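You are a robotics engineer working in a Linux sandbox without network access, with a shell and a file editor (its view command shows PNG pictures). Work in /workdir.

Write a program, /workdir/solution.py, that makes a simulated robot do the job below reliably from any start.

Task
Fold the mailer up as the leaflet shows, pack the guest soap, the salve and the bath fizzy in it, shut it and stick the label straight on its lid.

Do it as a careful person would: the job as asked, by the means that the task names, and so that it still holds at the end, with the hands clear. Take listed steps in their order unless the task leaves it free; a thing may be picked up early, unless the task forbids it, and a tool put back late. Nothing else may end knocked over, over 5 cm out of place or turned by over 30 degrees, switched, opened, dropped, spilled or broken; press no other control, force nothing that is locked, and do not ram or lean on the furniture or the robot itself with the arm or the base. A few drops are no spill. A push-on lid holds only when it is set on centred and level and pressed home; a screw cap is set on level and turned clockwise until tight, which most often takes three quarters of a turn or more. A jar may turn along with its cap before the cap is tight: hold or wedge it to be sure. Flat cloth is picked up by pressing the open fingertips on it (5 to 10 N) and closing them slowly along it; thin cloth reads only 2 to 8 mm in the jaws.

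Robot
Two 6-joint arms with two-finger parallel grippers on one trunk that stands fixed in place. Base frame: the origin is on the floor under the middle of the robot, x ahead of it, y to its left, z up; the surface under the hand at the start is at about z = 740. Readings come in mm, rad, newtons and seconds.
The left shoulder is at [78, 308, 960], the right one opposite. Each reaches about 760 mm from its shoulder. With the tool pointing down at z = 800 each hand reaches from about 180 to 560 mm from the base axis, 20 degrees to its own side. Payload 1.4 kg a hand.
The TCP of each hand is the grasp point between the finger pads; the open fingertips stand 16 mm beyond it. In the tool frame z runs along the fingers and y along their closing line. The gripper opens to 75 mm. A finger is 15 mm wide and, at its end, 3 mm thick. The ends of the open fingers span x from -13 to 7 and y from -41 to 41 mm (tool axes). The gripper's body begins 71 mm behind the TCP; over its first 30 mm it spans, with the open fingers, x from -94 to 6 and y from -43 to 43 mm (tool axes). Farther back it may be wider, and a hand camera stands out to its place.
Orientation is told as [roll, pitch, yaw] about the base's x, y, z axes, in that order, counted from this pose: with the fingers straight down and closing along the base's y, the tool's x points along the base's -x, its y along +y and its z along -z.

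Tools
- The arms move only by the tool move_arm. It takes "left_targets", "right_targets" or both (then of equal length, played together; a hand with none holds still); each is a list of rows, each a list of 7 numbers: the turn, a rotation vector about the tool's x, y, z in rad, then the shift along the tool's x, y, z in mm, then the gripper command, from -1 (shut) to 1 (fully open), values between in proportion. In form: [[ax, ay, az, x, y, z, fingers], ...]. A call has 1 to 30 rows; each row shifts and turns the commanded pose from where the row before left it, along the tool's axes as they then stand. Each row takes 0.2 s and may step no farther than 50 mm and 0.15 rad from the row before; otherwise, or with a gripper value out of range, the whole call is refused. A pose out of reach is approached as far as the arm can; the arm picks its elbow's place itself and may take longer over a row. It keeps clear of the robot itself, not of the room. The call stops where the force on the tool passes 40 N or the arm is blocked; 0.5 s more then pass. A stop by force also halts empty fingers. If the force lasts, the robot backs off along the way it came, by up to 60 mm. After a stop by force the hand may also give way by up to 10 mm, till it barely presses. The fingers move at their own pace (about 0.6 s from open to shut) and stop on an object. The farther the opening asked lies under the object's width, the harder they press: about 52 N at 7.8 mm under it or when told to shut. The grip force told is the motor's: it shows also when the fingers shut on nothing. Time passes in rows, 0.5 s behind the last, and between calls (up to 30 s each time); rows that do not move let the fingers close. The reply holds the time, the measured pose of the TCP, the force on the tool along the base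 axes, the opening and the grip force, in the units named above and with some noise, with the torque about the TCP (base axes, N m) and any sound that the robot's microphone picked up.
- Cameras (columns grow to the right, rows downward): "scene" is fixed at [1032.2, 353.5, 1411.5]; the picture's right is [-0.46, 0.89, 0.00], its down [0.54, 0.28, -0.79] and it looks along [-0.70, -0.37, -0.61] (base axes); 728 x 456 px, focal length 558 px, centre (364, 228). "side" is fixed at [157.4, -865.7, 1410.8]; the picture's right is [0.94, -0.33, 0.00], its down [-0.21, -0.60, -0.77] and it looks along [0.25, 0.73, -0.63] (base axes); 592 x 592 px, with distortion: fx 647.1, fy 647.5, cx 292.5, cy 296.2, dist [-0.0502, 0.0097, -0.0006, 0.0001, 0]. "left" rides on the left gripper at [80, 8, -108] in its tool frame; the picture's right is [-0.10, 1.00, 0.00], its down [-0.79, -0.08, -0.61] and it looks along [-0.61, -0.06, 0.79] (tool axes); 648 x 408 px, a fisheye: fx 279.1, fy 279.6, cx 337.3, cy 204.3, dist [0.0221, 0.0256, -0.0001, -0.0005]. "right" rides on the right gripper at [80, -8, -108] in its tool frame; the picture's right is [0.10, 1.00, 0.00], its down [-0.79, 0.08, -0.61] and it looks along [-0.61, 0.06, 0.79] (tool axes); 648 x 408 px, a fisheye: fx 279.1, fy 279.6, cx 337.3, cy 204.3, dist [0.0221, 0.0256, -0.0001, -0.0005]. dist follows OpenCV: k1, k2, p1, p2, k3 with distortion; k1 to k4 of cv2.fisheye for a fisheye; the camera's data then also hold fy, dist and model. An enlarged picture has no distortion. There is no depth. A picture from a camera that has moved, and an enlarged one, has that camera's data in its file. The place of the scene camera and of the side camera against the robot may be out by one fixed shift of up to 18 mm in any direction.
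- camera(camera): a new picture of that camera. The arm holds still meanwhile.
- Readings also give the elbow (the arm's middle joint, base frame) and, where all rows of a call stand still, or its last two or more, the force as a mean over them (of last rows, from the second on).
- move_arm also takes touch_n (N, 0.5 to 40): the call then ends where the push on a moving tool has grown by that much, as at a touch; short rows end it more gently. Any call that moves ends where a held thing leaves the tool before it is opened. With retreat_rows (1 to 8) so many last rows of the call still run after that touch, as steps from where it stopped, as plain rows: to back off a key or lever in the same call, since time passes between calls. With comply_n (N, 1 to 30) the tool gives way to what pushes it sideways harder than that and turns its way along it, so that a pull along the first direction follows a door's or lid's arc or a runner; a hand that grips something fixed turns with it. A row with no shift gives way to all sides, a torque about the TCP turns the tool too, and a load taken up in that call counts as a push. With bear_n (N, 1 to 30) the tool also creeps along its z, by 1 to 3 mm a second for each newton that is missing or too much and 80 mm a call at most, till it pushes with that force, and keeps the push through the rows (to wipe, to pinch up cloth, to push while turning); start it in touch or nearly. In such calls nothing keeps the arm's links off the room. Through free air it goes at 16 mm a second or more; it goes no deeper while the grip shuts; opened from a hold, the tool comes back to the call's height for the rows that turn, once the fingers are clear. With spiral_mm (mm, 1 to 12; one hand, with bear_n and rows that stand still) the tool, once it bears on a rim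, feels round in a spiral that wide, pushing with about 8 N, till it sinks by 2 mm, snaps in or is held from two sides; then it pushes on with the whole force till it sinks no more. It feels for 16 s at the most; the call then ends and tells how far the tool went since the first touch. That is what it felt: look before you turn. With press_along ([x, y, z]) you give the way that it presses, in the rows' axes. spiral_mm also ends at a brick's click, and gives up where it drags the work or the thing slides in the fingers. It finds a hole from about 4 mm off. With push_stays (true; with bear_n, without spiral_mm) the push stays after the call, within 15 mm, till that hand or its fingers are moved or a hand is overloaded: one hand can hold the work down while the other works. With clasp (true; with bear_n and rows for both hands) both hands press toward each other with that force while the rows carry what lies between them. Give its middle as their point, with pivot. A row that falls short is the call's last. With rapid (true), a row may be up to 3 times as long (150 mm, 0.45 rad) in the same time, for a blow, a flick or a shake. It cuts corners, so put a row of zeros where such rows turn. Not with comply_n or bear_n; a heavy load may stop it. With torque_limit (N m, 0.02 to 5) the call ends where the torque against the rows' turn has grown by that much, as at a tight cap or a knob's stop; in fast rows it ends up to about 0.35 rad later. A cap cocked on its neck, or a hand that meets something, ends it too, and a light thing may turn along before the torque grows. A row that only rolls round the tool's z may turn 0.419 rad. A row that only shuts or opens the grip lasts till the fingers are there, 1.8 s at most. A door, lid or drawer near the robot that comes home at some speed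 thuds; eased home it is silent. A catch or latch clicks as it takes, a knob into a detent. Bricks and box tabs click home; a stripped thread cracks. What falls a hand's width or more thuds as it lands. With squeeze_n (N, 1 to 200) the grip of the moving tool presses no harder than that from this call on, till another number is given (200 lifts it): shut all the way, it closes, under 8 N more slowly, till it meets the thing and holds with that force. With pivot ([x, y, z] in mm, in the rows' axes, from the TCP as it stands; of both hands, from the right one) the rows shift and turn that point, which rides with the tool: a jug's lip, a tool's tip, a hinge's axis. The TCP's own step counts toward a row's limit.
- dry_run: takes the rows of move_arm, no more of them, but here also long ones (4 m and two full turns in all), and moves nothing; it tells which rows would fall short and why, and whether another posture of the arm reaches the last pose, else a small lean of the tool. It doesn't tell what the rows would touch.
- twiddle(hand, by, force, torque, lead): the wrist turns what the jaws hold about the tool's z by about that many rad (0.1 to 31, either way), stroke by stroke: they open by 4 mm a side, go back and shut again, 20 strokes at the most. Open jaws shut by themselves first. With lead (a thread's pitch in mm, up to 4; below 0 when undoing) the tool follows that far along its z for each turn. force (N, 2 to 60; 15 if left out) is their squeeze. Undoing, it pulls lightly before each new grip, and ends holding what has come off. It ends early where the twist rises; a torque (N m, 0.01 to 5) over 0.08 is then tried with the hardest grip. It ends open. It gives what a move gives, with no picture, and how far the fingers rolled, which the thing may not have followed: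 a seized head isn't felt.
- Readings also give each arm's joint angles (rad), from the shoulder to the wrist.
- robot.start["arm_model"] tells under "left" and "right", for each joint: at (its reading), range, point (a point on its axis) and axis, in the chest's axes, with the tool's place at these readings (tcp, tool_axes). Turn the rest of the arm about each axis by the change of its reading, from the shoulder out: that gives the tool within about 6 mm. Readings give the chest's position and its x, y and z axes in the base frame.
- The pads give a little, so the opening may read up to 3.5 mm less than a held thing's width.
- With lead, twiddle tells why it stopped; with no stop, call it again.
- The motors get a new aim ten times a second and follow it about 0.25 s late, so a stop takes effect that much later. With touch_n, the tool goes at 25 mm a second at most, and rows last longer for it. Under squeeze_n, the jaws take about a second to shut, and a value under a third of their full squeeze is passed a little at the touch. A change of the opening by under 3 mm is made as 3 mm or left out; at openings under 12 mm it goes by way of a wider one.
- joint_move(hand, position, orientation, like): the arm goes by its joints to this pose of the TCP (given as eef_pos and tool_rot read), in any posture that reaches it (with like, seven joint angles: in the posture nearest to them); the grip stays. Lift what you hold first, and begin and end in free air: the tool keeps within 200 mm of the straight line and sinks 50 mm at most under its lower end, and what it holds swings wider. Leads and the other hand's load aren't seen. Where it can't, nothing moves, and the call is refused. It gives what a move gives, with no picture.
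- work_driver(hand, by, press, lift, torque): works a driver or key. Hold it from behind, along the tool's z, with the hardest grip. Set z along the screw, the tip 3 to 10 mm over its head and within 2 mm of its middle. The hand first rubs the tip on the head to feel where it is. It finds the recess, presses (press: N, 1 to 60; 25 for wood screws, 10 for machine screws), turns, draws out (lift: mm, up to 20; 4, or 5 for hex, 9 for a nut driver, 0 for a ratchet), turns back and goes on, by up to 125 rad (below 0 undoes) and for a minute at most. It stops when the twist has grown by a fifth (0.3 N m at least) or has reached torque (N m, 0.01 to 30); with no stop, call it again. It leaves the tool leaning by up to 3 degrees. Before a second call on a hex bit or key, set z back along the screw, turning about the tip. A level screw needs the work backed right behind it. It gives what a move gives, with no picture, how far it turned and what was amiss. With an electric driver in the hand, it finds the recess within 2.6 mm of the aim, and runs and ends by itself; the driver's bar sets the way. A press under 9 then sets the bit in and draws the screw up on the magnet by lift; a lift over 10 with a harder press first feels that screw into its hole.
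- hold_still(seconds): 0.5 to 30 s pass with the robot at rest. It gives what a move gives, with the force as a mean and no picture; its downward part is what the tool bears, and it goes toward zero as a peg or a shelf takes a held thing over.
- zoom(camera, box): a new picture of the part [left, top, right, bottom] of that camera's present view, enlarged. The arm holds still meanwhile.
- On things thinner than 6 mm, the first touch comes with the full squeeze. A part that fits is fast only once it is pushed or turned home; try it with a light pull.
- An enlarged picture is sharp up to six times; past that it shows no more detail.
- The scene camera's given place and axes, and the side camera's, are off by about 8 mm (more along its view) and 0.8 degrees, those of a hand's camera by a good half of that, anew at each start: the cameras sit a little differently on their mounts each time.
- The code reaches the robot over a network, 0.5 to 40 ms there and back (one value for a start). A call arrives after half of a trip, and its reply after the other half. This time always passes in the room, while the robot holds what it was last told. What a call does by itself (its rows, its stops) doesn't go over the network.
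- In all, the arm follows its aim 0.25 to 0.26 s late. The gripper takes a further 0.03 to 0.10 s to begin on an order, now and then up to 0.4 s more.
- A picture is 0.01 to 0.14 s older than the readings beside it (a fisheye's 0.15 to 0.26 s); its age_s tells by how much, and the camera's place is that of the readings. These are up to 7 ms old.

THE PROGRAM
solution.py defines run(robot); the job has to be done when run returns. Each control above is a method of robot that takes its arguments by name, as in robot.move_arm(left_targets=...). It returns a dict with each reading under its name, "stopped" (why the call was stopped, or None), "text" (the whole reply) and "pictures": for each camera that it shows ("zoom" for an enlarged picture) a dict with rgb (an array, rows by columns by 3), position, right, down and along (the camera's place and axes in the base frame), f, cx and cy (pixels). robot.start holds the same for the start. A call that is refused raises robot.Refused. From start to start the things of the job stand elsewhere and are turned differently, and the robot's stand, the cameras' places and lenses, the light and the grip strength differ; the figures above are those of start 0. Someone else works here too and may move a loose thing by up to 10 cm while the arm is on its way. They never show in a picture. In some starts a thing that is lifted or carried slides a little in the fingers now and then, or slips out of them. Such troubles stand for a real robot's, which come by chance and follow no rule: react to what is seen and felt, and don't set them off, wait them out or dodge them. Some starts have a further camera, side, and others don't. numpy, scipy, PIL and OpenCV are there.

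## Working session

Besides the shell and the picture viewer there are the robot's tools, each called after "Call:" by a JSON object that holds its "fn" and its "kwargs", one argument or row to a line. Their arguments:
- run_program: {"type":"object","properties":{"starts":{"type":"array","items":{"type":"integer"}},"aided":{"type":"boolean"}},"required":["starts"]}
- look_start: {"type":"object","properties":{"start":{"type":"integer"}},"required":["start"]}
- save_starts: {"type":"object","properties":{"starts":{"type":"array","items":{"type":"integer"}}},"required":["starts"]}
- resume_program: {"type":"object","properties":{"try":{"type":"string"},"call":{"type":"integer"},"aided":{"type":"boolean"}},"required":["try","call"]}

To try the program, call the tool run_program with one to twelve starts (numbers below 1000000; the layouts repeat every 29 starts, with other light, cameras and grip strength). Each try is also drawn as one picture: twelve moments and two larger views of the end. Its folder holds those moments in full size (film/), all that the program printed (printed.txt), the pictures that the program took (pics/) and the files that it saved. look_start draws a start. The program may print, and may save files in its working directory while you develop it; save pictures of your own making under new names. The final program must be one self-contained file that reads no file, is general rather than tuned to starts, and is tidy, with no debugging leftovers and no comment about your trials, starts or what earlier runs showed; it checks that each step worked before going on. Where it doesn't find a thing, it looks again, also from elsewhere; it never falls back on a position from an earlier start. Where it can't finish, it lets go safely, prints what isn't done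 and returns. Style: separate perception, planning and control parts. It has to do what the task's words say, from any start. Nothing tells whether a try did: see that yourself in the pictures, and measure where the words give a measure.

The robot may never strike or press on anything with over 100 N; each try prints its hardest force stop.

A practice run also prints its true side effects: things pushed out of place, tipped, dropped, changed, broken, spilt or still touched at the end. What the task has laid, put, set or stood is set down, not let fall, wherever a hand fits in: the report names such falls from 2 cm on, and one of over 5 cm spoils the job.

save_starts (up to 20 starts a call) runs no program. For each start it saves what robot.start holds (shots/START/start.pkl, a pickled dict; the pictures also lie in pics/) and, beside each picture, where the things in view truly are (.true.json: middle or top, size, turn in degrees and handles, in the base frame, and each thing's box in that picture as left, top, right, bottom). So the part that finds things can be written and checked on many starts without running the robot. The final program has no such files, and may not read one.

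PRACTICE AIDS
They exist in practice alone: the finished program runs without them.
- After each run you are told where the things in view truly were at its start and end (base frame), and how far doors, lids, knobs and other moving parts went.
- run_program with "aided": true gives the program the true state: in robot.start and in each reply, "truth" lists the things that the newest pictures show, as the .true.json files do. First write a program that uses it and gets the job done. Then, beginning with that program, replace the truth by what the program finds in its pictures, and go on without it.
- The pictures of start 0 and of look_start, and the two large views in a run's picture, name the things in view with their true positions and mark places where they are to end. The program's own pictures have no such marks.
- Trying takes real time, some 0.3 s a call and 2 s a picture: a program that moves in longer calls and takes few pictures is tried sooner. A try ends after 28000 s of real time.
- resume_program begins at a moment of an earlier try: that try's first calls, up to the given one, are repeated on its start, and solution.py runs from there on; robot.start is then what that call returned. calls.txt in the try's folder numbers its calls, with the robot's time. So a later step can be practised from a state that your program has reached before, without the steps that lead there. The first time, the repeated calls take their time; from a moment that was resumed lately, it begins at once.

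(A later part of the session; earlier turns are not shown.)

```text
truly, at the start (base frame, mm): mailer middle [202.0, -131.0, 741.0], turned -95.0 degrees; guest soap middle [456.0, 316.0, 757.0], turned -14.0 degrees; mailer inside top [206.0, -132.0, 743.0], turned -95.0 degrees; salve middle [404.0, 259.0, 756.0], turned -22.0 degrees; bath fizzy middle [453.0, 194.0, 756.0], turned 163.0 degrees; label middle [303.0, -533.0, 815.0], turned -111.0 degrees; mailer left inner wall middle [220.0, 60.0, 741.0], turned to 0.0 degrees (shut 90.0, open 0.0); mailer left back ear middle [297.0, -20.0, 741.0], turned to 0.0 degrees (shut 90.0, open 0.0); mailer left wall top middle [217.0, 28.0, 741.0], turned to 0.0 degrees (shut 90.0, open 0.0); mailer back wall middle [287.0, -139.0, 741.0], turned to -0.0 degrees (shut 90.0, open 0.0); mailer left outer wall middle [214.0, -4.0, 741.0], turned to -0.0 degrees (shut 90.0, open 0.0); mailer lid middle [371.0, -147.0, 741.0], turned to -0.0 degrees (shut 90.0, open 0.0); mailer left lid wing middle [382.0, -39.0, 741.0], turned to 0.0 degrees (shut 90.0, open 0.0); mailer right back ear middle [275.0, -258.0, 741.0], turned to 0.0 degrees (shut 90.0, open 0.0); mailer right lid wing middle [362.0, -255.0, 741.0], turned to 0.0 degrees (shut 90.0, open 0.0); gift order tray middle [439.0, 263.0, 747.0], turned -17.0 degrees
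truly, at the end (base frame, mm): mailer middle [395.0, 7.0, 741.0], turned -87.0 degrees; label middle [397.0, -18.0, 799.0], turned -87.0 degrees; gift order tray middle [440.0, 263.0, 747.0], turned -17.0 degrees; mailer left wall top middle [390.0, 102.0, 800.0], turned to 80.1 degrees (shut 90.0, open 0.0); body lotion bottle middle [333.0, 561.0, 842.0], turned -2.0 degrees; mailer right wall top middle [401.0, -88.0, 800.0], turned to 80.9 degrees (shut 90.0, open 0.0); mailer left front ear middle [358.0, 100.0, 769.0], turned to 89.5 degrees (shut 90.0, open 0.0); body lotion bottle middle [217.0, 564.0, 842.0], turned 1.0 degrees; mailer right front ear middle [369.0, -90.0, 769.0], turned to 89.5 degrees (shut 90.0, open 0.0); mailer left outer wall middle [390.0, 105.0, 771.0], turned to 89.6 degrees (shut 90.0, open 0.0); mailer left inner wall middle [390.0, 98.0, 772.0], turned to 99.1 degrees (shut 90.0, open 0.0); mailer left lid wing middle [391.0, 94.0, 776.0], turned to 89.0 degrees (shut 90.0, open 0.0); mailer right outer wall middle [401.0, -91.0, 771.0], turned to 89.6 degrees (shut 90.0, open 0.0); label feeder middle [338.0, -547.0, 777.0], turned -111.0 degrees; mailer right inner wall middle [401.0, -84.0, 772.0], turned to 98.3 degrees (shut 90.0, open 0.0); mailer right lid wing middle [401.0, -79.0, 776.0], turned to 90.8 degrees (shut 90.0, open 0.0)
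truly, parts that move: mailer left inner wall turns from 90 (shut) to 0 (open) degrees: 0 at the start, -1 to 110.2 on the way, 99.1 at the end; mailer left back ear turns from 90 (shut) to 0 (open) degrees: 0 at the start, -0.1 to 128.7 on the way, 89.5 at the end; mailer left wall top turns from 90 (shut) to 0 (open) degrees: 0 at the start, -1.5 to 99.2 on the way, 80.1 at the end; mailer back wall turns from 90 (shut) to 0 (open) degrees: -0 at the start, -0 to 91.3 on the way, 91.1 at the end; mailer left outer wall turns from 90 (shut) to 0 (open) degrees: -0 at the start, -4.9 to 90.4 on the way, 89.6 at the end; mailer lid turns from 90 (shut) to 0 (open) degrees: -0 at the start, -3.1 to 91.4 on the way, 91.3 at the end; mailer left lid wing turns from 90 (shut) to 0 (open) degrees: 0 at the start, 0 to 163.5 on the way, 89 at the end; mailer right back ear turns from 90 (shut) to 0 (open) degrees: 0 at the start, 0 to 134.5 on the way, 89.5 at the end

start 113: the program ran to its end; ended at 1012 s after 697 calls; force stops 0; side effects: none; picture: runs/116_start113/film.png
truly, at the start (base frame, mm): mailer middle [247.0, -178.0, 741.0], turned -87.0 degrees; guest soap middle [479.0, 245.0, 757.0], turned -64.0 degrees; mailer inside top [251.0, -178.0, 743.0], turned -87.0 degrees; salve middle [402.0, 248.0, 756.0], turned -72.0 degrees; bath fizzy middle [384.0, 169.0, 756.0], turned 113.0 degrees; label middle [373.0, -533.0, 815.0], turned -105.0 degrees; body lotion bottle middle [267.0, 564.0, 842.0], turned 1.0 degrees; mailer back wall middle [332.0, -174.0, 741.0], turned to -0.0 degrees (shut 90.0, open 0.0); mailer right back ear middle [336.0, -294.0, 741.0], turned to 0.0 degrees (shut 90.0, open 0.0); mailer lid middle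 [416.0, -170.0, 741.0], turned to -0.0 degrees (shut 90.0, open 0.0); body lotion bottle middle [384.0, 561.0, 842.0], turned -2.0 degrees; mailer right lid wing middle [422.0, -278.0, 741.0], turned to 0.0 degrees (shut 90.0, open 0.0); body wash bottle middle [385.0, 572.0, 1155.0], turned 0.0 degrees; mailer right outer wall middle [253.0, -306.0, 741.0], turned to -0.0 degrees (shut 90.0, open 0.0); body lotion bottle middle [327.0, 606.0, 842.0], turned 4.0 degrees; body wash bottle middle [326.0, 613.0, 1155.0], turned 7.0 degrees
truly, at the end (base frame, mm): mailer middle [422.0, -15.0, 741.0], turned -82.0 degrees; label middle [423.0, -35.0, 799.0], turned -82.0 degrees; gift order tray middle [429.0, 224.0, 747.0], turned -67.0 degrees; body lotion bottle middle [267.0, 564.0, 842.0], turned 1.0 degrees; mailer right wall top middle [435.0, -109.0, 800.0], turned to 80.5 degrees (shut 90.0, open 0.0); body lotion bottle middle [384.0, 561.0, 842.0], turned -2.0 degrees; mailer left wall top middle [409.0, 79.0, 800.0], turned to 80.8 degrees (shut 90.0, open 0.0); mailer right outer wall middle [435.0, -113.0, 771.0], turned to 89.6 degrees (shut 90.0, open 0.0); mailer right inner wall middle [434.0, -106.0, 772.0], turned to 98.7 degrees (shut 90.0, open 0.0); mailer right lid wing middle [434.0, -101.0, 776.0], turned to 90.7 degrees (shut 90.0, open 0.0); mailer left front ear middle [378.0, 75.0, 770.0], turned to 89.5 degrees (shut 90.0, open 0.0); label feeder middle [409.0, -543.0, 777.0], turned -105.0 degrees; mailer left outer wall middle [409.0, 83.0, 771.0], turned to 89.6 degrees (shut 90.0, open 0.0); body lotion bottle middle [149.0, 566.0, 842.0], turned 0.0 degrees; mailer left inner wall middle [410.0, 76.0, 772.0], turned to 98.4 degrees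 (shut 90.0, open 0.0); mailer left lid wing middle [411.0, 71.0, 776.0], turned to 89.6 degrees (shut 90.0, open 0.0)
truly, parts that move: mailer back wall turns from 90 (shut) to 0 (open) degrees: -0 at the start, -0 to 91.3 on the way, 91.3 at the end; mailer right back ear turns from 90 (shut) to 0 (open) degrees: 0 at the start, 0 to 132.3 on the way, 89.5 at the end; mailer lid turns from 90 (shut) to 0 (open) degrees: -0 at the start, -1.7 to 91.2 on the way, 91.1 at the end; mailer right lid wing turns from 90 (shut) to 0 (open) degrees: 0 at the start, -13.6 to 161.3 on the way, 90.7 at the end; mailer right outer wall turns from 90 (shut) to 0 (open) degrees: -0 at the start, -4.8 to 90.4 on the way, 89.6 at the end; mailer right wall top turns from 90 (shut) to 0 (open) degrees: 0 at the start, -1.8 to 97.3 on the way, 80.5 at the end; mailer right inner wall turns from 90 (shut) to 0 (open) degrees: 0 at the start, -1.3 to 109.9 on the way, 98.7 at the end; mailer right front ear turns from 90 (shut) to 0 (open) degrees: -0 at the start, -0 to 158.4 on the way, 89.5 at the end

start 114: the program ran to its end; ended at 983 s after 670 calls; force stops 0; side effects: none; picture: runs/116_start114/film.png
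truly, at the start (base frame, mm): mailer middle [368.0, -212.0, 741.0], turned -87.0 degrees; guest soap middle [357.0, 272.0, 757.0], turned 20.0 degrees; mailer inside top [372.0, -212.0, 743.0], turned -87.0 degrees; salve middle [346.0, 196.0, 756.0], turned 12.0 degrees; bath fizzy middle [422.0, 169.0, 756.0], turned -163.0 degrees; label middle [473.0, -470.0, 815.0], turned -103.0 degrees; body wash bottle middle [318.0, 568.0, 1155.0], turned -3.0 degrees; mailer front wall middle [283.0, -217.0, 741.0], turned to 0.0 degrees (shut 90.0, open 0.0); body lotion bottle middle [317.0, 564.0, 842.0], turned 1.0 degrees; body lotion bottle middle [199.0, 566.0, 842.0], turned 0.0 degrees; mailer back wall middle [454.0, -207.0, 741.0], turned to -0.0 degrees (shut 90.0, open 0.0); mailer left front ear middle [278.0, -97.0, 741.0], turned to -0.0 degrees (shut 90.0, open 0.0); mailer left outer wall middle [361.0, -85.0, 741.0], turned to -0.0 degrees (shut 90.0, open 0.0); body wash bottle middle [259.0, 613.0, 1155.0], turned -1.0 degrees; body lotion bottle middle [260.0, 606.0, 842.0], turned 7.0 degrees; mailer right front ear middle [291.0, -336.0, 741.0], turned to -0.0 degrees (shut 90.0, open 0.0)
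truly, at the end (base frame, mm): mailer middle [444.0, -20.0, 741.0], turned -77.0 degrees; label middle [449.0, -41.0, 799.0], turned -78.0 degrees; gift order tray middle [373.0, 219.0, 747.0], turned 17.0 degrees; body lotion bottle middle [317.0, 564.0, 842.0], turned 1.0 degrees; body wash bottle middle [318.0, 568.0, 1155.0], turned -3.0 degrees; mailer right front ear middle [433.0, -120.0, 770.0], turned to 89.5 degrees (shut 90.0, open 0.0); mailer right wall top middle [464.0, -113.0, 800.0], turned to 81.5 degrees (shut 90.0, open 0.0); body lotion bottle middle [199.0, 566.0, 842.0], turned 0.0 degrees; body wash bottle middle [199.0, 567.0, 1155.0], turned 3.0 degrees; mailer left wall top middle [423.0, 73.0, 800.0], turned to 80.7 degrees (shut 90.0, open 0.0); body lotion bottle middle [434.0, 561.0, 842.0], turned -2.0 degrees; mailer right outer wall middle [465.0, -116.0, 771.0], turned to 89.6 degrees (shut 90.0, open 0.0); mailer right lid wing middle [463.0, -104.0, 776.0], turned to 90.2 degrees (shut 90.0, open 0.0); mailer right inner wall middle [463.0, -109.0, 772.0], turned to 97.7 degrees (shut 90.0, open 0.0); body lotion bottle middle [260.0, 606.0, 842.0], turned 7.0 degrees; mailer left outer wall middle [422.0, 76.0, 771.0], turned to 89.6 degrees (shut 90.0, open 0.0)
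truly, parts that move: mailer front wall turns from 90 (shut) to 0 (open) degrees: 0 at the start, 0 to 97.9 on the way, 89.1 at the end; mailer back wall turns from 90 (shut) to 0 (open) degrees: -0 at the start, -0.1 to 91.3 on the way, 91.3 at the end; mailer left front ear turns from 90 (shut) to 0 (open) degrees: -0 at the start, -0 to 150.6 on the way, 89.5 at the end; mailer left outer wall turns from 90 (shut) to 0 (open) degrees: -0 at the start, -9.1 to 90.4 on the way, 89.6 at the end; mailer right front ear turns from 90 (shut) to 0 (open) degrees: -0 at the start, -0 to 155 on the way, 89.5 at the end; mailer right outer wall turns from 90 (shut) to 0 (open) degrees: -0 at the start, -3.5 to 90.4 on the way, 89.6 at the end; mailer right wall top turns from 90 (shut) to 0 (open) degrees: 0 at the start, -0.9 to 97.7 on the way, 81.5 at the end; mailer right inner wall turns from 90 (shut) to 0 (open) degrees: 0 at the start, -0.5 to 108.2 on the way, 97.7 at the end

start 115: the program ran to its end; ended at 1007 s after 676 calls; force stops 0; side effects: none; picture: runs/116_start115/film.png
truly, at the start (base frame, mm): mailer middle [275.0, -7.0, 741.0], turned -92.0 degrees; guest soap middle [546.0, 341.0, 757.0], turned -68.0 degrees; mailer inside top [279.0, -7.0, 743.0], turned -92.0 degrees; salve middle [469.0, 350.0, 756.0], turned -76.0 degrees; bath fizzy middle [446.0, 272.0, 756.0], turned 109.0 degrees; label middle [444.0, -452.0, 815.0], turned -93.0 degrees; body lotion bottle middle [267.0, 614.0, 842.0], turned 1.0 degrees; body lotion bottle middle [149.0, 616.0, 842.0], turned 0.0 degrees; body lotion bottle middle [209.0, 656.0, 842.0], turned 7.0 degrees; mailer right back ear middle [354.0, -131.0, 741.0], turned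 to 0.0 degrees (shut 90.0, open 0.0); mailer right outer wall middle [270.0, -135.0, 741.0], turned to -0.0 degrees (shut 90.0, open 0.0); mailer back wall middle [361.0, -11.0, 741.0], turned to -0.0 degrees (shut 90.0, open 0.0); body wash bottle middle [268.0, 618.0, 1155.0], turned -3.0 degrees; mailer right wall top middle [268.0, -167.0, 741.0], turned to 0.0 degrees (shut 90.0, open 0.0); body lotion bottle middle [326.0, 656.0, 842.0], turned 4.0 degrees; body lotion bottle middle [383.0, 611.0, 842.0], turned -2.0 degrees
truly, at the end (base frame, mm): mailer middle [386.0, -2.0, 741.0], turned -97.0 degrees; label middle [384.0, -24.0, 799.0], turned -97.0 degrees; mailer right wall top middle [375.0, -96.0, 800.0], turned to 80.7 degrees (shut 90.0, open 0.0); mailer left wall top middle [398.0, 93.0, 800.0], turned to 80.4 degrees (shut 90.0, open 0.0); mailer right outer wall middle [374.0, -99.0, 771.0], turned to 89.6 degrees (shut 90.0, open 0.0); mailer left front ear middle [366.0, 97.0, 770.0], turned to 89.5 degrees (shut 90.0, open 0.0); gift order tray middle [494.0, 323.0, 747.0], turned -71.0 degrees; mailer right inner wall middle [375.0, -92.0, 772.0], turned to 98.5 degrees (shut 90.0, open 0.0); label feeder middle [482.0, -454.0, 777.0], turned -93.0 degrees; mailer right lid wing middle [376.0, -88.0, 776.0], turned to 91.0 degrees (shut 90.0, open 0.0); mailer left outer wall middle [398.0, 96.0, 771.0], turned to 89.6 degrees (shut 90.0, open 0.0); mailer left inner wall middle [397.0, 89.0, 772.0], turned to 98.8 degrees (shut 90.0, open 0.0); mailer left lid wing middle [397.0, 85.0, 776.0], turned to 90.0 degrees (shut 90.0, open 0.0); body lotion bottle middle [267.0, 614.0, 842.0], turned 1.0 degrees; body wash bottle middle [268.0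, 618.0, 1155.0], turned -3.0 degrees; body lotion bottle middle [383.0, 611.0, 842.0], turned -2.0 degrees
truly, parts that move: mailer right back ear turns from 90 (shut) to 0 (open) degrees: 0 at the start, -0.5 to 131.4 on the way, 89.5 at the end; mailer right outer wall turns from 90 (shut) to 0 (open) degrees: -0 at the start, -4.5 to 90.4 on the way, 89.6 at the end; mailer back wall turns from 90 (shut) to 0 (open) degrees: -0 at the start, -0 to 91.3 on the way, 91.3 at the end; mailer right wall top turns from 90 (shut) to 0 (open) degrees: 0 at the start, -1.3 to 97.7 on the way, 80.7 at the end; mailer right inner wall turns from 90 (shut) to 0 (open) degrees: 0 at the start, -0.8 to 110.2 on the way, 98.5 at the end; mailer left inner wall turns from 90 (shut) to 0 (open) degrees: 0 at the start, -1.4 to 110.2 on the way, 98.8 at the end; mailer left wall top turns from 90 (shut) to 0 (open) degrees: 0 at the start, -1.9 to 98.8 on the way, 80.4 at the end; mailer left outer wall turns from 90 (shut) to 0 (open) degrees: -0 at the start, -5.8 to 90.4 on the way, 89.6 at the end

start 141: the program ran to its end; ended at 1071 s after 719 calls; force stops 0; side effects: none; picture: runs/116_start141/film.png
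truly, at the start (base frame, mm): mailer middle [202.0, -131.0, 741.0], turned -95.0 degrees; guest soap middle [456.0, 316.0, 757.0], turned -14.0 degrees; mailer inside top [206.0, -132.0, 743.0], turned -95.0 degrees; salve middle [404.0, 258.0, 756.0], turned -22.0 degrees; bath fizzy middle [453.0, 194.0, 756.0], turned 163.0 degrees; label middle [303.0, -533.0, 815.0], turned -111.0 degrees; mailer back wall middle [287.0, -139.0, 741.0], turned to -0.0 degrees (shut 90.0, open 0.0); mailer lid middle [371.0, -147.0, 741.0], turned to -0.0 degrees (shut 90.0, open 0.0); mailer left back ear middle [297.0, -20.0, 741.0], turned to 0.0 degrees (shut 90.0, open 0.0); mailer left inner wall middle [220.0, 59.0, 741.0], turned to 0.0 degrees (shut 90.0, open 0.0); mailer right back ear middle [275.0, -259.0, 741.0], turned to 0.0 degrees (shut 90.0, open 0.0); mailer right lid wing middle [362.0, -255.0, 741.0], turned to 0.0 degrees (shut 90.0, open 0.0); mailer left wall top middle [217.0, 28.0, 741.0], turned to 0.0 degrees (shut 90.0, open 0.0); mailer left lid wing middle [382.0, -40.0, 741.0], turned to 0.0 degrees (shut 90.0, open 0.0); mailer tuck flap middle [451.0, -155.0, 741.0], turned to -0.0 degrees (shut 90.0, open 0.0); mailer left outer wall middle [214.0, -4.0, 741.0], turned to -0.0 degrees (shut 90.0, open 0.0)
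truly, at the end (base frame, mm): mailer middle [436.0, 12.0, 741.0], turned -80.0 degrees; label middle [438.0, -10.0, 799.0], turned -80.0 degrees; gift order tray middle [440.0, 263.0, 747.0], turned -17.0 degrees; body lotion bottle middle [334.0, 561.0, 842.0], turned -2.0 degrees; mailer left wall top middle [419.0, 106.0, 800.0], turned to 80.7 degrees (shut 90.0, open 0.0); body lotion bottle middle [217.0, 564.0, 842.0], turned 1.0 degrees; mailer left front ear middle [388.0, 100.0, 770.0], turned to 89.5 degrees (shut 90.0, open 0.0); mailer left outer wall middle [419.0, 109.0, 771.0], turned to 89.6 degrees (shut 90.0, open 0.0); label feeder middle [338.0, -547.0, 777.0], turned -111.0 degrees; mailer left inner wall middle [420.0, 102.0, 772.0], turned to 98.5 degrees (shut 90.0, open 0.0); mailer left lid wing middle [421.0, 98.0, 776.0], turned to 89.0 degrees (shut 90.0, open 0.0); mailer right wall top middle [452.0, -82.0, 800.0], turned to 81.3 degrees (shut 90.0, open 0.0); mailer right front ear middle [421.0, -87.0, 770.0], turned to 89.5 degrees (shut 90.0, open 0.0); body lotion bottle middle [277.0, 606.0, 842.0], turned 4.0 degrees; body lotion bottle middle [453.0, 564.0, 842.0], turned 3.0 degrees; mailer right outer wall middle [453.0, -85.0, 771.0], turned to 89.6 degrees (shut 90.0, open 0.0)
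truly, parts that move: mailer back wall turns from 90 (shut) to 0 (open) degrees: -0 at the start, -0 to 91.3 on the way, 91.3 at the end; mailer lid turns from 90 (shut) to 0 (open) degrees: -0 at the start, -2.5 to 91.1 on the way, 91.1 at the end; mailer left back ear turns from 90 (shut) to 0 (open) degrees: 0 at the start, -0.4 to 127.8 on the way, 89.5 at the end; mailer left inner wall turns from 90 (shut) to 0 (open) degrees: 0 at the start, -1.4 to 100.6 on the way, 98.5 at the end; mailer right back ear turns from 90 (shut) to 0 (open) degrees: 0 at the start, 0 to 135.5 on the way, 89.5 at the end; mailer right lid wing turns from 90 (shut) to 0 (open) degrees: 0 at the start, -13.4 to 160.1 on the way, 89.9 at the end; mailer left wall top turns from 90 (shut) to 0 (open) degrees: 0 at the start, -1.9 to 98.9 on the way, 80.7 at the end; mailer left lid wing turns from 90 (shut) to 0 (open) degrees: 0 at the start, 0 to 167 on the way, 89 at the end

start 144: the program ran to its end; ended at 941 s after 632 calls; force stops 0; side effects: none; picture: runs/116_start144/film.png
truly, at the start (base frame, mm): mailer middle [275.0, -7.0, 741.0], turned -92.0 degrees; guest soap middle [546.0, 341.0, 757.0], turned -68.0 degrees; mailer inside top [279.0, -8.0, 743.0], turned -92.0 degrees; salve middle [469.0, 350.0, 756.0], turned -76.0 degrees; bath fizzy middle [446.0, 272.0, 756.0], turned 109.0 degrees; label middle [443.0, -452.0, 815.0], turned -93.0 degrees; body lotion bottle middle [267.0, 614.0, 842.0], turned 1.0 degrees; body lotion bottle middle [149.0, 616.0, 842.0], turned 0.0 degrees; body lotion bottle middle [210.0, 656.0, 842.0], turned 7.0 degrees; body wash bottle middle [268.0, 618.0, 1155.0], turned -3.0 degrees; body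 lotion bottle middle [327.0, 656.0, 842.0], turned 4.0 degrees; body lotion bottle middle [384.0, 611.0, 842.0], turned -2.0 degrees; body wash bottle middle [149.0, 617.0, 1155.0], turned 3.0 degrees; mailer right outer wall middle [270.0, -135.0, 741.0], turned to -0.0 degrees (shut 90.0, open 0.0); body wash bottle middle [209.0, 663.0, 1155.0], turned -1.0 degrees; mailer front wall middle [190.0, -4.0, 741.0], turned to 0.0 degrees (shut 90.0, open 0.0)
truly, at the end (base frame, mm): mailer middle [379.0, -3.0, 741.0], turned -94.0 degrees; label middle [374.0, -27.0, 799.0], turned -93.0 degrees; mailer right wall top middle [372.0, -98.0, 800.0], turned to 81.5 degrees (shut 90.0, open 0.0); mailer left wall top middle [385.0, 92.0, 800.0], turned to 89.0 degrees (shut 90.0, open 0.0); mailer right outer wall middle [372.0, -101.0, 771.0], turned to 89.6 degrees (shut 90.0, open 0.0); gift order tray middle [494.0, 323.0, 747.0], turned -71.0 degrees; mailer right inner wall middle [372.0, -94.0, 772.0], turned to 97.8 degrees (shut 90.0, open 0.0); mailer right lid wing middle [373.0, -90.0, 776.0], turned to 90.1 degrees (shut 90.0, open 0.0); mailer left outer wall middle [385.0, 95.0, 771.0], turned to 89.5 degrees (shut 90.0, open 0.0); label feeder middle [481.0, -454.0, 777.0], turned -93.0 degrees; mailer right back ear middle [403.0, -100.0, 769.0], turned to 89.5 degrees (shut 90.0, open 0.0); mailer left lid wing middle [385.0, 84.0, 776.0], turned to 89.5 degrees (shut 90.0, open 0.0); mailer left inner wall middle [385.0, 88.0, 771.0], turned to 90.3 degrees (shut 90.0, open 0.0); mailer left back ear middle [416.0, 90.0, 769.0], turned to 89.5 degrees (shut 90.0, open 0.0); body lotion bottle middle [267.0, 614.0, 842.0], turned 1.0 degrees; body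 wash bottle middle [268.0, 618.0, 1155.0], turned -3.0 degrees
truly, parts that move: mailer right outer wall turns from 90 (shut) to 0 (open) degrees: -0 at the start, -5.6 to 90.4 on the way, 89.6 at the end; mailer front wall turns from 90 (shut) to 0 (open) degrees: 0 at the start, 0 to 94.9 on the way, 89.1 at the end; mailer right inner wall turns from 90 (shut) to 0 (open) degrees: 0 at the start, -1.2 to 107.7 on the way, 97.8 at the end; mailer left inner wall turns from 90 (shut) to 0 (open) degrees: 0 at the start, -1.3 to 109.9 on the way, 90.3 at the end; mailer right wall top turns from 90 (shut) to 0 (open) degrees: 0 at the start, -1.8 to 99 on the way, 81.5 at the end; mailer left wall top turns from 90 (shut) to 0 (open) degrees: 0 at the start, -1.8 to 99 on the way, 89 at the end; mailer left outer wall turns from 90 (shut) to 0 (open) degrees: -0 at the start, -5.9 to 90.4 on the way, 89.5 at the end; mailer right back ear turns from 90 (shut) to 0 (open) degrees: 0 at the start, -0.4 to 133.3 on the way, 89.5 at the end
```

```bash
cd /workdir; ./sum.sh 116; echo; for d in runs/116_*; do echo ${d:14} $(grep -a "INJECTED\|  load" $d/log.txt | sed 's/INJECTED//; s/ *load//' | tr '\n' ' ') lab $(grep -a "peel_label R" $d/log.txt | grep -ao "g[0-9.]* " | tr '\n' ' '); done
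```

```text
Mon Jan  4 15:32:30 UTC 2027
110 MISHAP press_lid_home the tuck has sprung out of the box
112 MISHAP raise_walls an arm was held up (out of reach)
112 !![159] left hand out of reach (row 4: the arm would meet the robot's body; short by 11.0 mm and 0.0 rad)
112 !![161] left hand out of reach (row 1: the arm would meet the robot's body; short by 29.0 mm and 0.0 rad)
113 MISHAP press_lid_home the tuck has sprung out of the box
114 MISHAP press_lid_home the tuck has sprung out of the box
141 MISHAP raise_walls an arm was held up (out of reach)
141 MISHAP press_lid_home the tuck has sprung out of the box
141 !![181] left hand out of reach (row 4: the arm would meet the robot's body; short by 8.0 mm and 0.0 rad)
141 !![183] left hand out of reach (row 1: the arm would meet the robot's body; short by 25.0 mm and 0.0 rad)
79 !![370] stopped in row 2 (left hand):  42 N 
81 MISHAP press_lid_home the tuck has sprung out of the box
81 !![534] left hand out of reach (row 6: joint 4 at its end (1 is at the shoulder); short by 5.0 mm and 0.0 rad)
110 [21.1  0.2 -0. ]  112 [25.1  0.7  0. ]  113 [19.9 -1.8 -0. ]  114 [21.6  0.1 -1. ]  115 [22.1  0.7 -0. ]  141 [22.  -1.9 -0. ]  144 [24.3 -3.3  1. ]  78 [20.7  6.1  1. ]  79 [22.9  6.3  1. ]  80 [24.2  5.2  0. ]  81 [14.3  2.5 -0. ]  82 [19.  -1.3  1. ]  
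110 skew 20 0 49.4 49.4 47.9 9.9 46.7 47.1 lid lab g0.4 g0.4
112 skew 20 0 50.4 46.8 47.3 lab g0.3 g0.3
113 skew 20 0 47.9 46.9 47.6 lid lab g0.3 g0.3
114 skew 20 0 50.0 46.8 46.9 lid lab g0.2 g0.2
115 skew 0 12 51.0 0.0 0.0 47.9 47.0 46.8 lab g0.3 g0.3
141 skew 0 12 50.9 47.0 46.8 lid lab g0.2 g0.2
144 skew 20 0 49.0 46.8 47.4 lab g0.3 g0.3
78 skew 20 12 0.0 47.7 46.8 46.8 lab g0.3 g0.3
79 skew 20 12 0.0 47.9 46.8 47.3 lab g0.3 g0.3
80 skew 20 12 0.0 48.0 47.3 47.3 lab g0.2 g0.2
81 skew 0 12 51.0 47.2 47.0 lid lab g0.3 g0.3
82 skew 20 12 0.0 47.9 47.2 47.2 lab g0.4 g0.4
```

```bash
cd /workdir; ./lg.sh 116 115 pack fold_flaps | head -32 | cut -c1-110; ./lg.sh 116 112 place_blank fold_right_ears | grep -a "plan_\|!!\|take_flap\|MISHAP\|again\| at \|heave\|pinned" | cut -c1-130 | head -34
```

```text
===== pack call 331
INJECTED skew 0 12
    fit guest soap 0.5,2.0,-1.5,0.0
    floor 2.1
    fit guest soap 1.0,-0.0,0.5,0.0
    load 51.0
   !![343] stopped in row 8 (left hand): the held thing left the tool; 
    find_goods {'salve': '466,348,0'}
    find_goods {'bath fizzy': '444,270,0', 'guest soap': '500,266,95', 'salve': '468,346,0'}
    fit guest soap 1.0,6.0,-5.0,0.0
    floor -3.8
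    fit guest soap -1.0,-1.0,1.0,0.0
   !![371] stopped in row 5 (left hand): the held thing left the tool; 
    load 0.0
    find_goods {'bath fizzy': '444,267,0', 'guest soap': '490,267,101', 'salve': '466,343,0'}
    find_goods {'bath fizzy': '443,268,0', 'guest soap': '494,264,-75', 'salve': '467,344,0'}
    fit guest soap 2.0,1.0,-3.0,0.0
    floor 2.1
    fit guest soap 4.0,2.0,2.0,0.0
   !![393] stopped in row 6 (left hand): the held thing left the tool; 
    load 0.0
    find_goods {'bath fizzy': '440,267,0', 'guest soap': '497,260,-64'}
    find_goods {'bath fizzy': '440,265,0', 'guest soap': '494,268,-62', 'salve': '468,345,0'}
    fit guest soap 6.0,1.5,-2.5,0.0
    floor -0.2
    fit guest soap -1.0,0.0,0.0,0.0
    load 47.9
#427 set_down L(3,8,16) F(0,1,4) g47.9 | front=89 | off 1,2,-1
#429 set_down L(0,6,95) F(-2,-1,-3) g57.9 | off 1,2,-1
    fit salve 0.5,2.0,0.0,0.0
    floor 1.9
    fit salve 0.5,-0.5,0.0,0.0
    plan_place flat 200,-137,-95 (-11) -> 214,-47,-70 (18) 3.6s
    plan_place walls 221,-53,-71 (-65) -> 366,-84,-105 (21) 3.8s
    plan_heave ['0,65,14', '90,32,14', '51,25,14', '26,45,14']
#152 take_flap R(114,170,0) F(9,-5,12) g40.6 | off 0,1,-1
#153 take_flap R(102,171,31) F(6,1,0) g40.6 | rf=35 | off 0,1,-1
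#155 take_flap R(96,175,21) F(3,-1,1) g2.2 | rf=64 | off 0,1,-1
   !![159] left hand out of reach, approached as far as the arm can: row 4 (row 4: the arm would meet the robot's body; short by 1
   !![161] left hand out of reach, approached as far as the arm can: row 1 (row 1: the arm would meet the robot's body; short by 2
MISHAP raise_walls an arm was held up (out of reach)
#161 at L(-11,-6,40) F(0,0,2) g0.0 R(96,175,21) F(2,-1,2) g2.2 | off 0,1,-1
----- raise_walls again
    plan_place walls 225,-45,-67 (-65) -> 366,-84,-105 (21) 3.7s
    plan_heave ['-1,65,10', '86,40,10', '49,25,10', '24,45,10']
#184 take_flap R(111,171,1) F(8,7,8) g40.6 | rf=24 | off 1,1,-1
#185 take_flap R(84,171,33) F(1,-4,-2) g40.0 | rf=64 | off 1,1,-1
#187 take_flap R(96,177,20) F(1,-14,2) g2.2 
#192 heave R(104,53,117) F(0,0,3) g2.2 | rf=40 back=80 lid=5 | off 2,-2,-2
#194 heave R(106,126,94) F(-5,-6,-2) g2.2 | rf=26 back=51 lid=-3 | off 3,1,0
    plan_heave ['49,50,10', '90,24,10', '51,25,10', '26,45,10']
    plan_second_heave ((56, 24, 22), (116, -7, 22), (76, -13, 22))
    plan_second_heave (((47.17989574915677), 24, 22), (116, -7, 22), (76, -13, 22))
```

```bash
cd /workdir && sed -n '/^def plan_pin/,/^def [a-z_]*(/p' src/45_folds.py src/48_places.py | head -30; sed -n 1,45p src/42_room.py; sed -n '/    def free/,/    def margin/p' src/42_room.py
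```

```text
def plan_pin(room, hand, box, spots, obstacles, against=(0, 0)):
    """The most upright pin, on the earliest of these spots, that leaves the arm enough room."""
    def merit(choice):
        rank, heading, *lean = choice
        above, low = (box @ step.pose for step in for_hand(hand, pin_down(spots[rank], heading, lean)[:2]))
        angles = joint_angles(hand, low)
        space = min(room.margin(hand, above), room.margin(hand, low), gap_between(arm_balls(hand, angles), obstacles),
                    gap_between(arm_balls(hand, angles, 0.0, 30), obstacles) + 8)
        return min(space, 22) - 0.1 * np.hypot(*lean) - 0.01 * abs(heading) - 2 * rank

    rank, heading, *lean = max(itertools.product(range(len(spots)), range(-90, 31, 15), range(0, 49, 8),
                                                        range(-32, 9, 8)), key=merit)
    return pin_down(spots[rank], heading, lean, against)


def drag(hand, motion, newtons, spot, heading, *lean):
HAND_BALLS = np.array([(86, -8, -131, 21), (40, -8, -135, 8), (-50, 0, -58, 14), (-44, 0, -135, 30),
                       (-44, 0, -175, 34), *((x, y, -92, 14) for x in (-84, -44, -4) for y in (-33, 33))])
FINGER_BALLS = np.array([(0, 0, -5, 6), (-6, 0, -18, 11), (-4, 4, -38, 10), (-29, 4, -38, 10), (-6, 10, -62, 14),
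                         (-42, 8, -60, 14), (-75, 10, -74, 14)])


def arm_balls(hand, angles, opening=None, bare=0.0, load=()):
    """Balls (x, y, z, radius) that fill an arm; with an opening also its fingers, but for `bare` mm."""
    tip, joints, axes = arm_chain(angles)
    balls = HAND_BALLS if opening is None else np.vstack(
        [HAND_BALLS] + [(FINGER_BALLS + (0, opening / 2, 0, 0)) * (1, side, 1, 1) for side in (-1, 1)])
    balls = np.vstack([balls[balls[:, 2] < -bare], *load])
    forearm = joints[3] + np.outer((0, 60, 120, 180), rotation(FOREARM_BEND * axes[2]) @ unit(joints[2] - joints[3]))
    centres = np.vstack([apply(tip, balls[:, :3]), joints[4] - 61 * axes[4], joints[2], forearm])
    return np.c_[centres * (1, SIDE[hand], 1), np.r_[balls[:, 3], 42, 72, 46, 36, 42, 76]]


def mailer_points(angles):
    frames = panel_frames(angles)
    return np.vstack([apply(frames[name], panel.samples) for name, panel in PANELS.items()])


def mailer_balls(box, angles):
    """Small balls that cover the mailer."""
    return np.pad(apply(box, mailer_points(angles)), ((0, 0), (0, 1)), constant_values=CARD)


def gap_between(balls, others):
    return (cdist(balls[:, :3], others[:, :3]) - balls[:, 3:] - others[:, 3]).min()


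def box_distance(points, centre, half):
    beyond = np.abs(points - centre) - half
    return np.linalg.norm(np.maximum(beyond, 0), axis=-1) + np.minimum(beyond.max(-1), 0)


TRUNK, SHOULDERS = ((0, 0, 821), (157, 440, 33)), ((60, 0, 905), (42, 342, 55))


class Room:
    """What stands around the mailer, as blocks: each a frame, a middle in it and half its size."""

    def __init__(self):
        self.blocks = {"trunk": (np.eye(4), *TRUNK), "unexplored": (on_table(0, 0, 0), 0, (2000, 2000, 70))}
        self.set_limit(560)
    def free(self, hand, balls):
        body = [box_distance(balls[:, :3] + self.misread[hand], *part) for part in (TRUNK, SHOULDERS)]
        return (np.min([self.clearance(balls[:, :3]), balls[:, 2] - TABLE_Z, *body], 0) - balls[:, 3]).min()

    def margin(self, hand, tip, opening=None):
```

```bash
cd /workdir && cp tmp/mc.py mc.py; cat > tmp/b1.py <<'E'
from mc import *
for r in ('116_start112','116_start141','113_start54','113_start83'):
    j=ck(f'runs/{r}/ck_raise_walls.pkl'); R=j.room
    g=j.better_place('walls','ears'); hold,bent,slack,_=plan_heave(R,'right',j.box,g); stroke=swing_lid(hold,bent)
    ob=np.vstack([mailer_balls(j.box,j.angles|f) for f in({},{'back':bent[0]})]+[R.in_the_way('right',j.box@s.pose,s.opening) for s in stroke]); ob=ob[ob[:,2]>TABLE_Z+5]
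    p=for_hand('left',plan_pin(R,'left',j.box,[(10,y) for y in(-20,-5,10)],ob))
    for s in p[:2]:
        t=j.box@s.pose; q=joint_angles('left',t); B=arm_balls('left',q); Br=arm_balls('left',joint_angles('left',j.rig.models['left'].read_pose(t)))
        print(r,t[:3,3],t[:3,0].round(2),t[:3,2].round(2),np.degrees(q).round(),why2(R,'left',t),round(gap_between(B,ob)),[ (round(d.min()),int(d.argmin())) for p_ in (TRUNK,SHOULDERS) for d in [box_distance(Br[:,:3],*p_)-Br[:,3]]])
    i=np.argsort(Br[:,0]-Br[:,3])[:3]; print(i,Br[i].ravel())
E
./py tmp/b1.py; grep -a "would meet" runs/113_start{54,83}/log.txt | cut -c1-30,95-190 | head -5
```

```text
116_start112 [213.1 -45.7 814.7] [-0.3  0.9 -0.3] [ 0.1 -0.3 -1. ] [ 66.  25. 109.  30.  89.  -4.] (39, 'l:trun10') 1 [(43, 0), (48, 0)]
116_start112 [213.1 -45.7 750.7] [-0.3  0.9 -0.3] [ 0.1 -0.3 -1. ] [ 66.  33. 113.  17.  89.  -4.] (0, 'l:T10') 12 [(-8, 0), (47, 0)]
[12 16 15] [ 119.   155.9 1186.4   72.   151.5   76.3 1165.4   76.   164.    45.7 1115.4   42. ]
116_start141 [199.3 -50.8 815. ] [-0.3  0.9 -0.3] [-0.  -0.3 -0.9] [ 64.  25. 108.  31.  81.  -4.] (42, 'l:trun10') -5 [(42, 0), (49, 0)]
116_start141 [199.3 -50.8 751. ] [-0.3  0.9 -0.3] [-0.  -0.3 -0.9] [ 64.  34. 113.  18.  81.  -4.] (-1, 'l:T10') 0 [(-6, 0), (49, 0)]
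[12 16 15] [ 124.5  155.9 1185.1   72.   159.6   77.5 1164.    76.   173.1   47.4 1113.9   42. ]
113_start54 [214.  -45.6 814.7] [-0.3  0.9 -0.3] [ 0.1 -0.3 -1. ] [ 66.  25. 109.  30.  89.  -5.] (40, 'l:trun10') 0 [(44, 0), (48, 0)]
113_start54 [214.  -45.6 750.7] [-0.3  0.9 -0.3] [ 0.1 -0.3 -1. ] [ 66.  33. 113.  17.  89.  -5.] (0, 'l:T10') 12 [(-7, 0), (48, 0)]
[12 16 15] [ 119.2  155.6 1186.2   72.   151.9   76.  1165.4   76.   164.5   45.3 1115.5   42. ]
113_start83 [249.2 -27.2 814.9] [-0.1  1.  -0.2] [ 0.2 -0.2 -0.9] [ 66.  25. 110.  29.  97. -18.] (41, 'l:T10') -1 [(38, 10), (55, 10)]
113_start83 [249.2 -27.2 750.9] [-0.1  1.  -0.2] [ 0.2 -0.2 -0.9] [ 66.  33. 115.  16.  97. -18.] (5, 'l:T10') 9 [(0, 10), (43, 13)]
[12 16 15] [ 112.5  152.6 1186.    72.   141.2   71.9 1164.1   76.   152.1   41.1 1113.8   42. ]
runs/113_start54/log.txt:   !!row 5 (row 5: the arm would meet the robot's body; short by 17.0 mm and 0.0 rad)
runs/113_start54/log.txt:   !!row 1 (row 1: the arm would meet the robot's body; short by 27.0 mm and 0.017 rad)
runs/113_start83/log.txt:   !!row 2 (row 2: the arm would meet the robot's body; short by 6.0 mm and 0.0 rad) | head pan, tilt
runs/113_start83/log.txt:   !!row 1 (row 1: the arm would meet the robot's body; short by 23.0 mm and 0.0 rad) | head pan, til
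runs/113_start83/log.txt:   !!row 1 (row 1: the arm would meet the robot's body; short by 3.0 mm and 0.0 rad) | head pan, tilt
```

```bash
cd /workdir && python tmp/mm.py 1 1500 runs/116_start112/p01_fail.png
```

```text
(no output)
```

View /workdir/tmp/m.png

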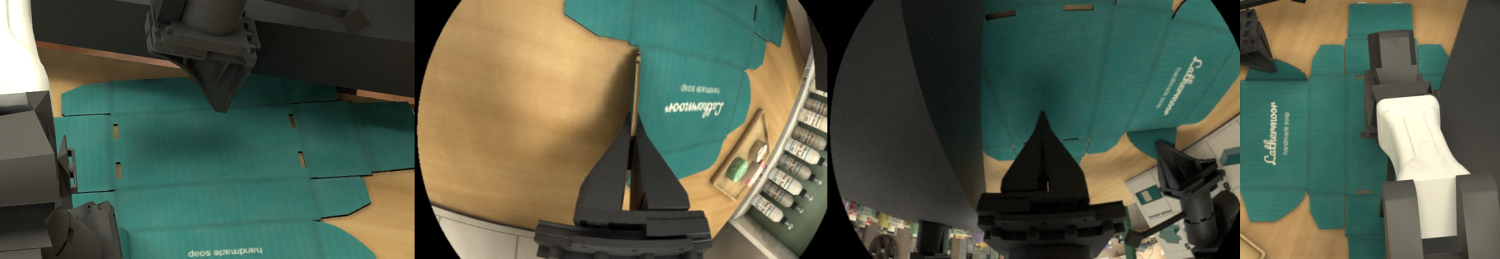

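```bash
cd /workdir && rm mc.py; cat > tmp/e.py <<'E'
from rep import *
rep('src/60_job.py','[(10, y) for y in (-20, -5, 10)], stroke','[(10, -20), (10, -5), (10, 10), (-25, -5)], stroke','''isn't packed", 4)''','''isn't packed", 6)''')
rep('src/46_goods.py','''        return min(space, 4 * space - 12) - (abs(pitch - allowed) + np.abs(skew).sum()) / 4 - abs(pitch) / 100, tip, allowed
''','''        awkward = np.abs([pitch - allowed, pitch, *skew]) @ (0.25, 0.01, 0.5, 1.5)
        return min(space, 4 * space - 12) - awkward, tip, allowed
''','# turns and rolls that the jaws pull straight','# how far a hold may be turned and rolled')
rep('tmp/mc.py','[(10,y) for y in(-20,-5,10)]','[(10, -20), (10, -5), (10, 10), (-25, -5)]')
E
PYTHONPATH=. python tmp/e.py; python build.py; ./py tmp/mc.py "(25,26)"; python -m pyflakes solution.py 2>&1 | head; wc solution.py
```

```text
25 {}
26 {}
python3.13: No module named pyflakes
  2636  14717 127370 solution.py
```

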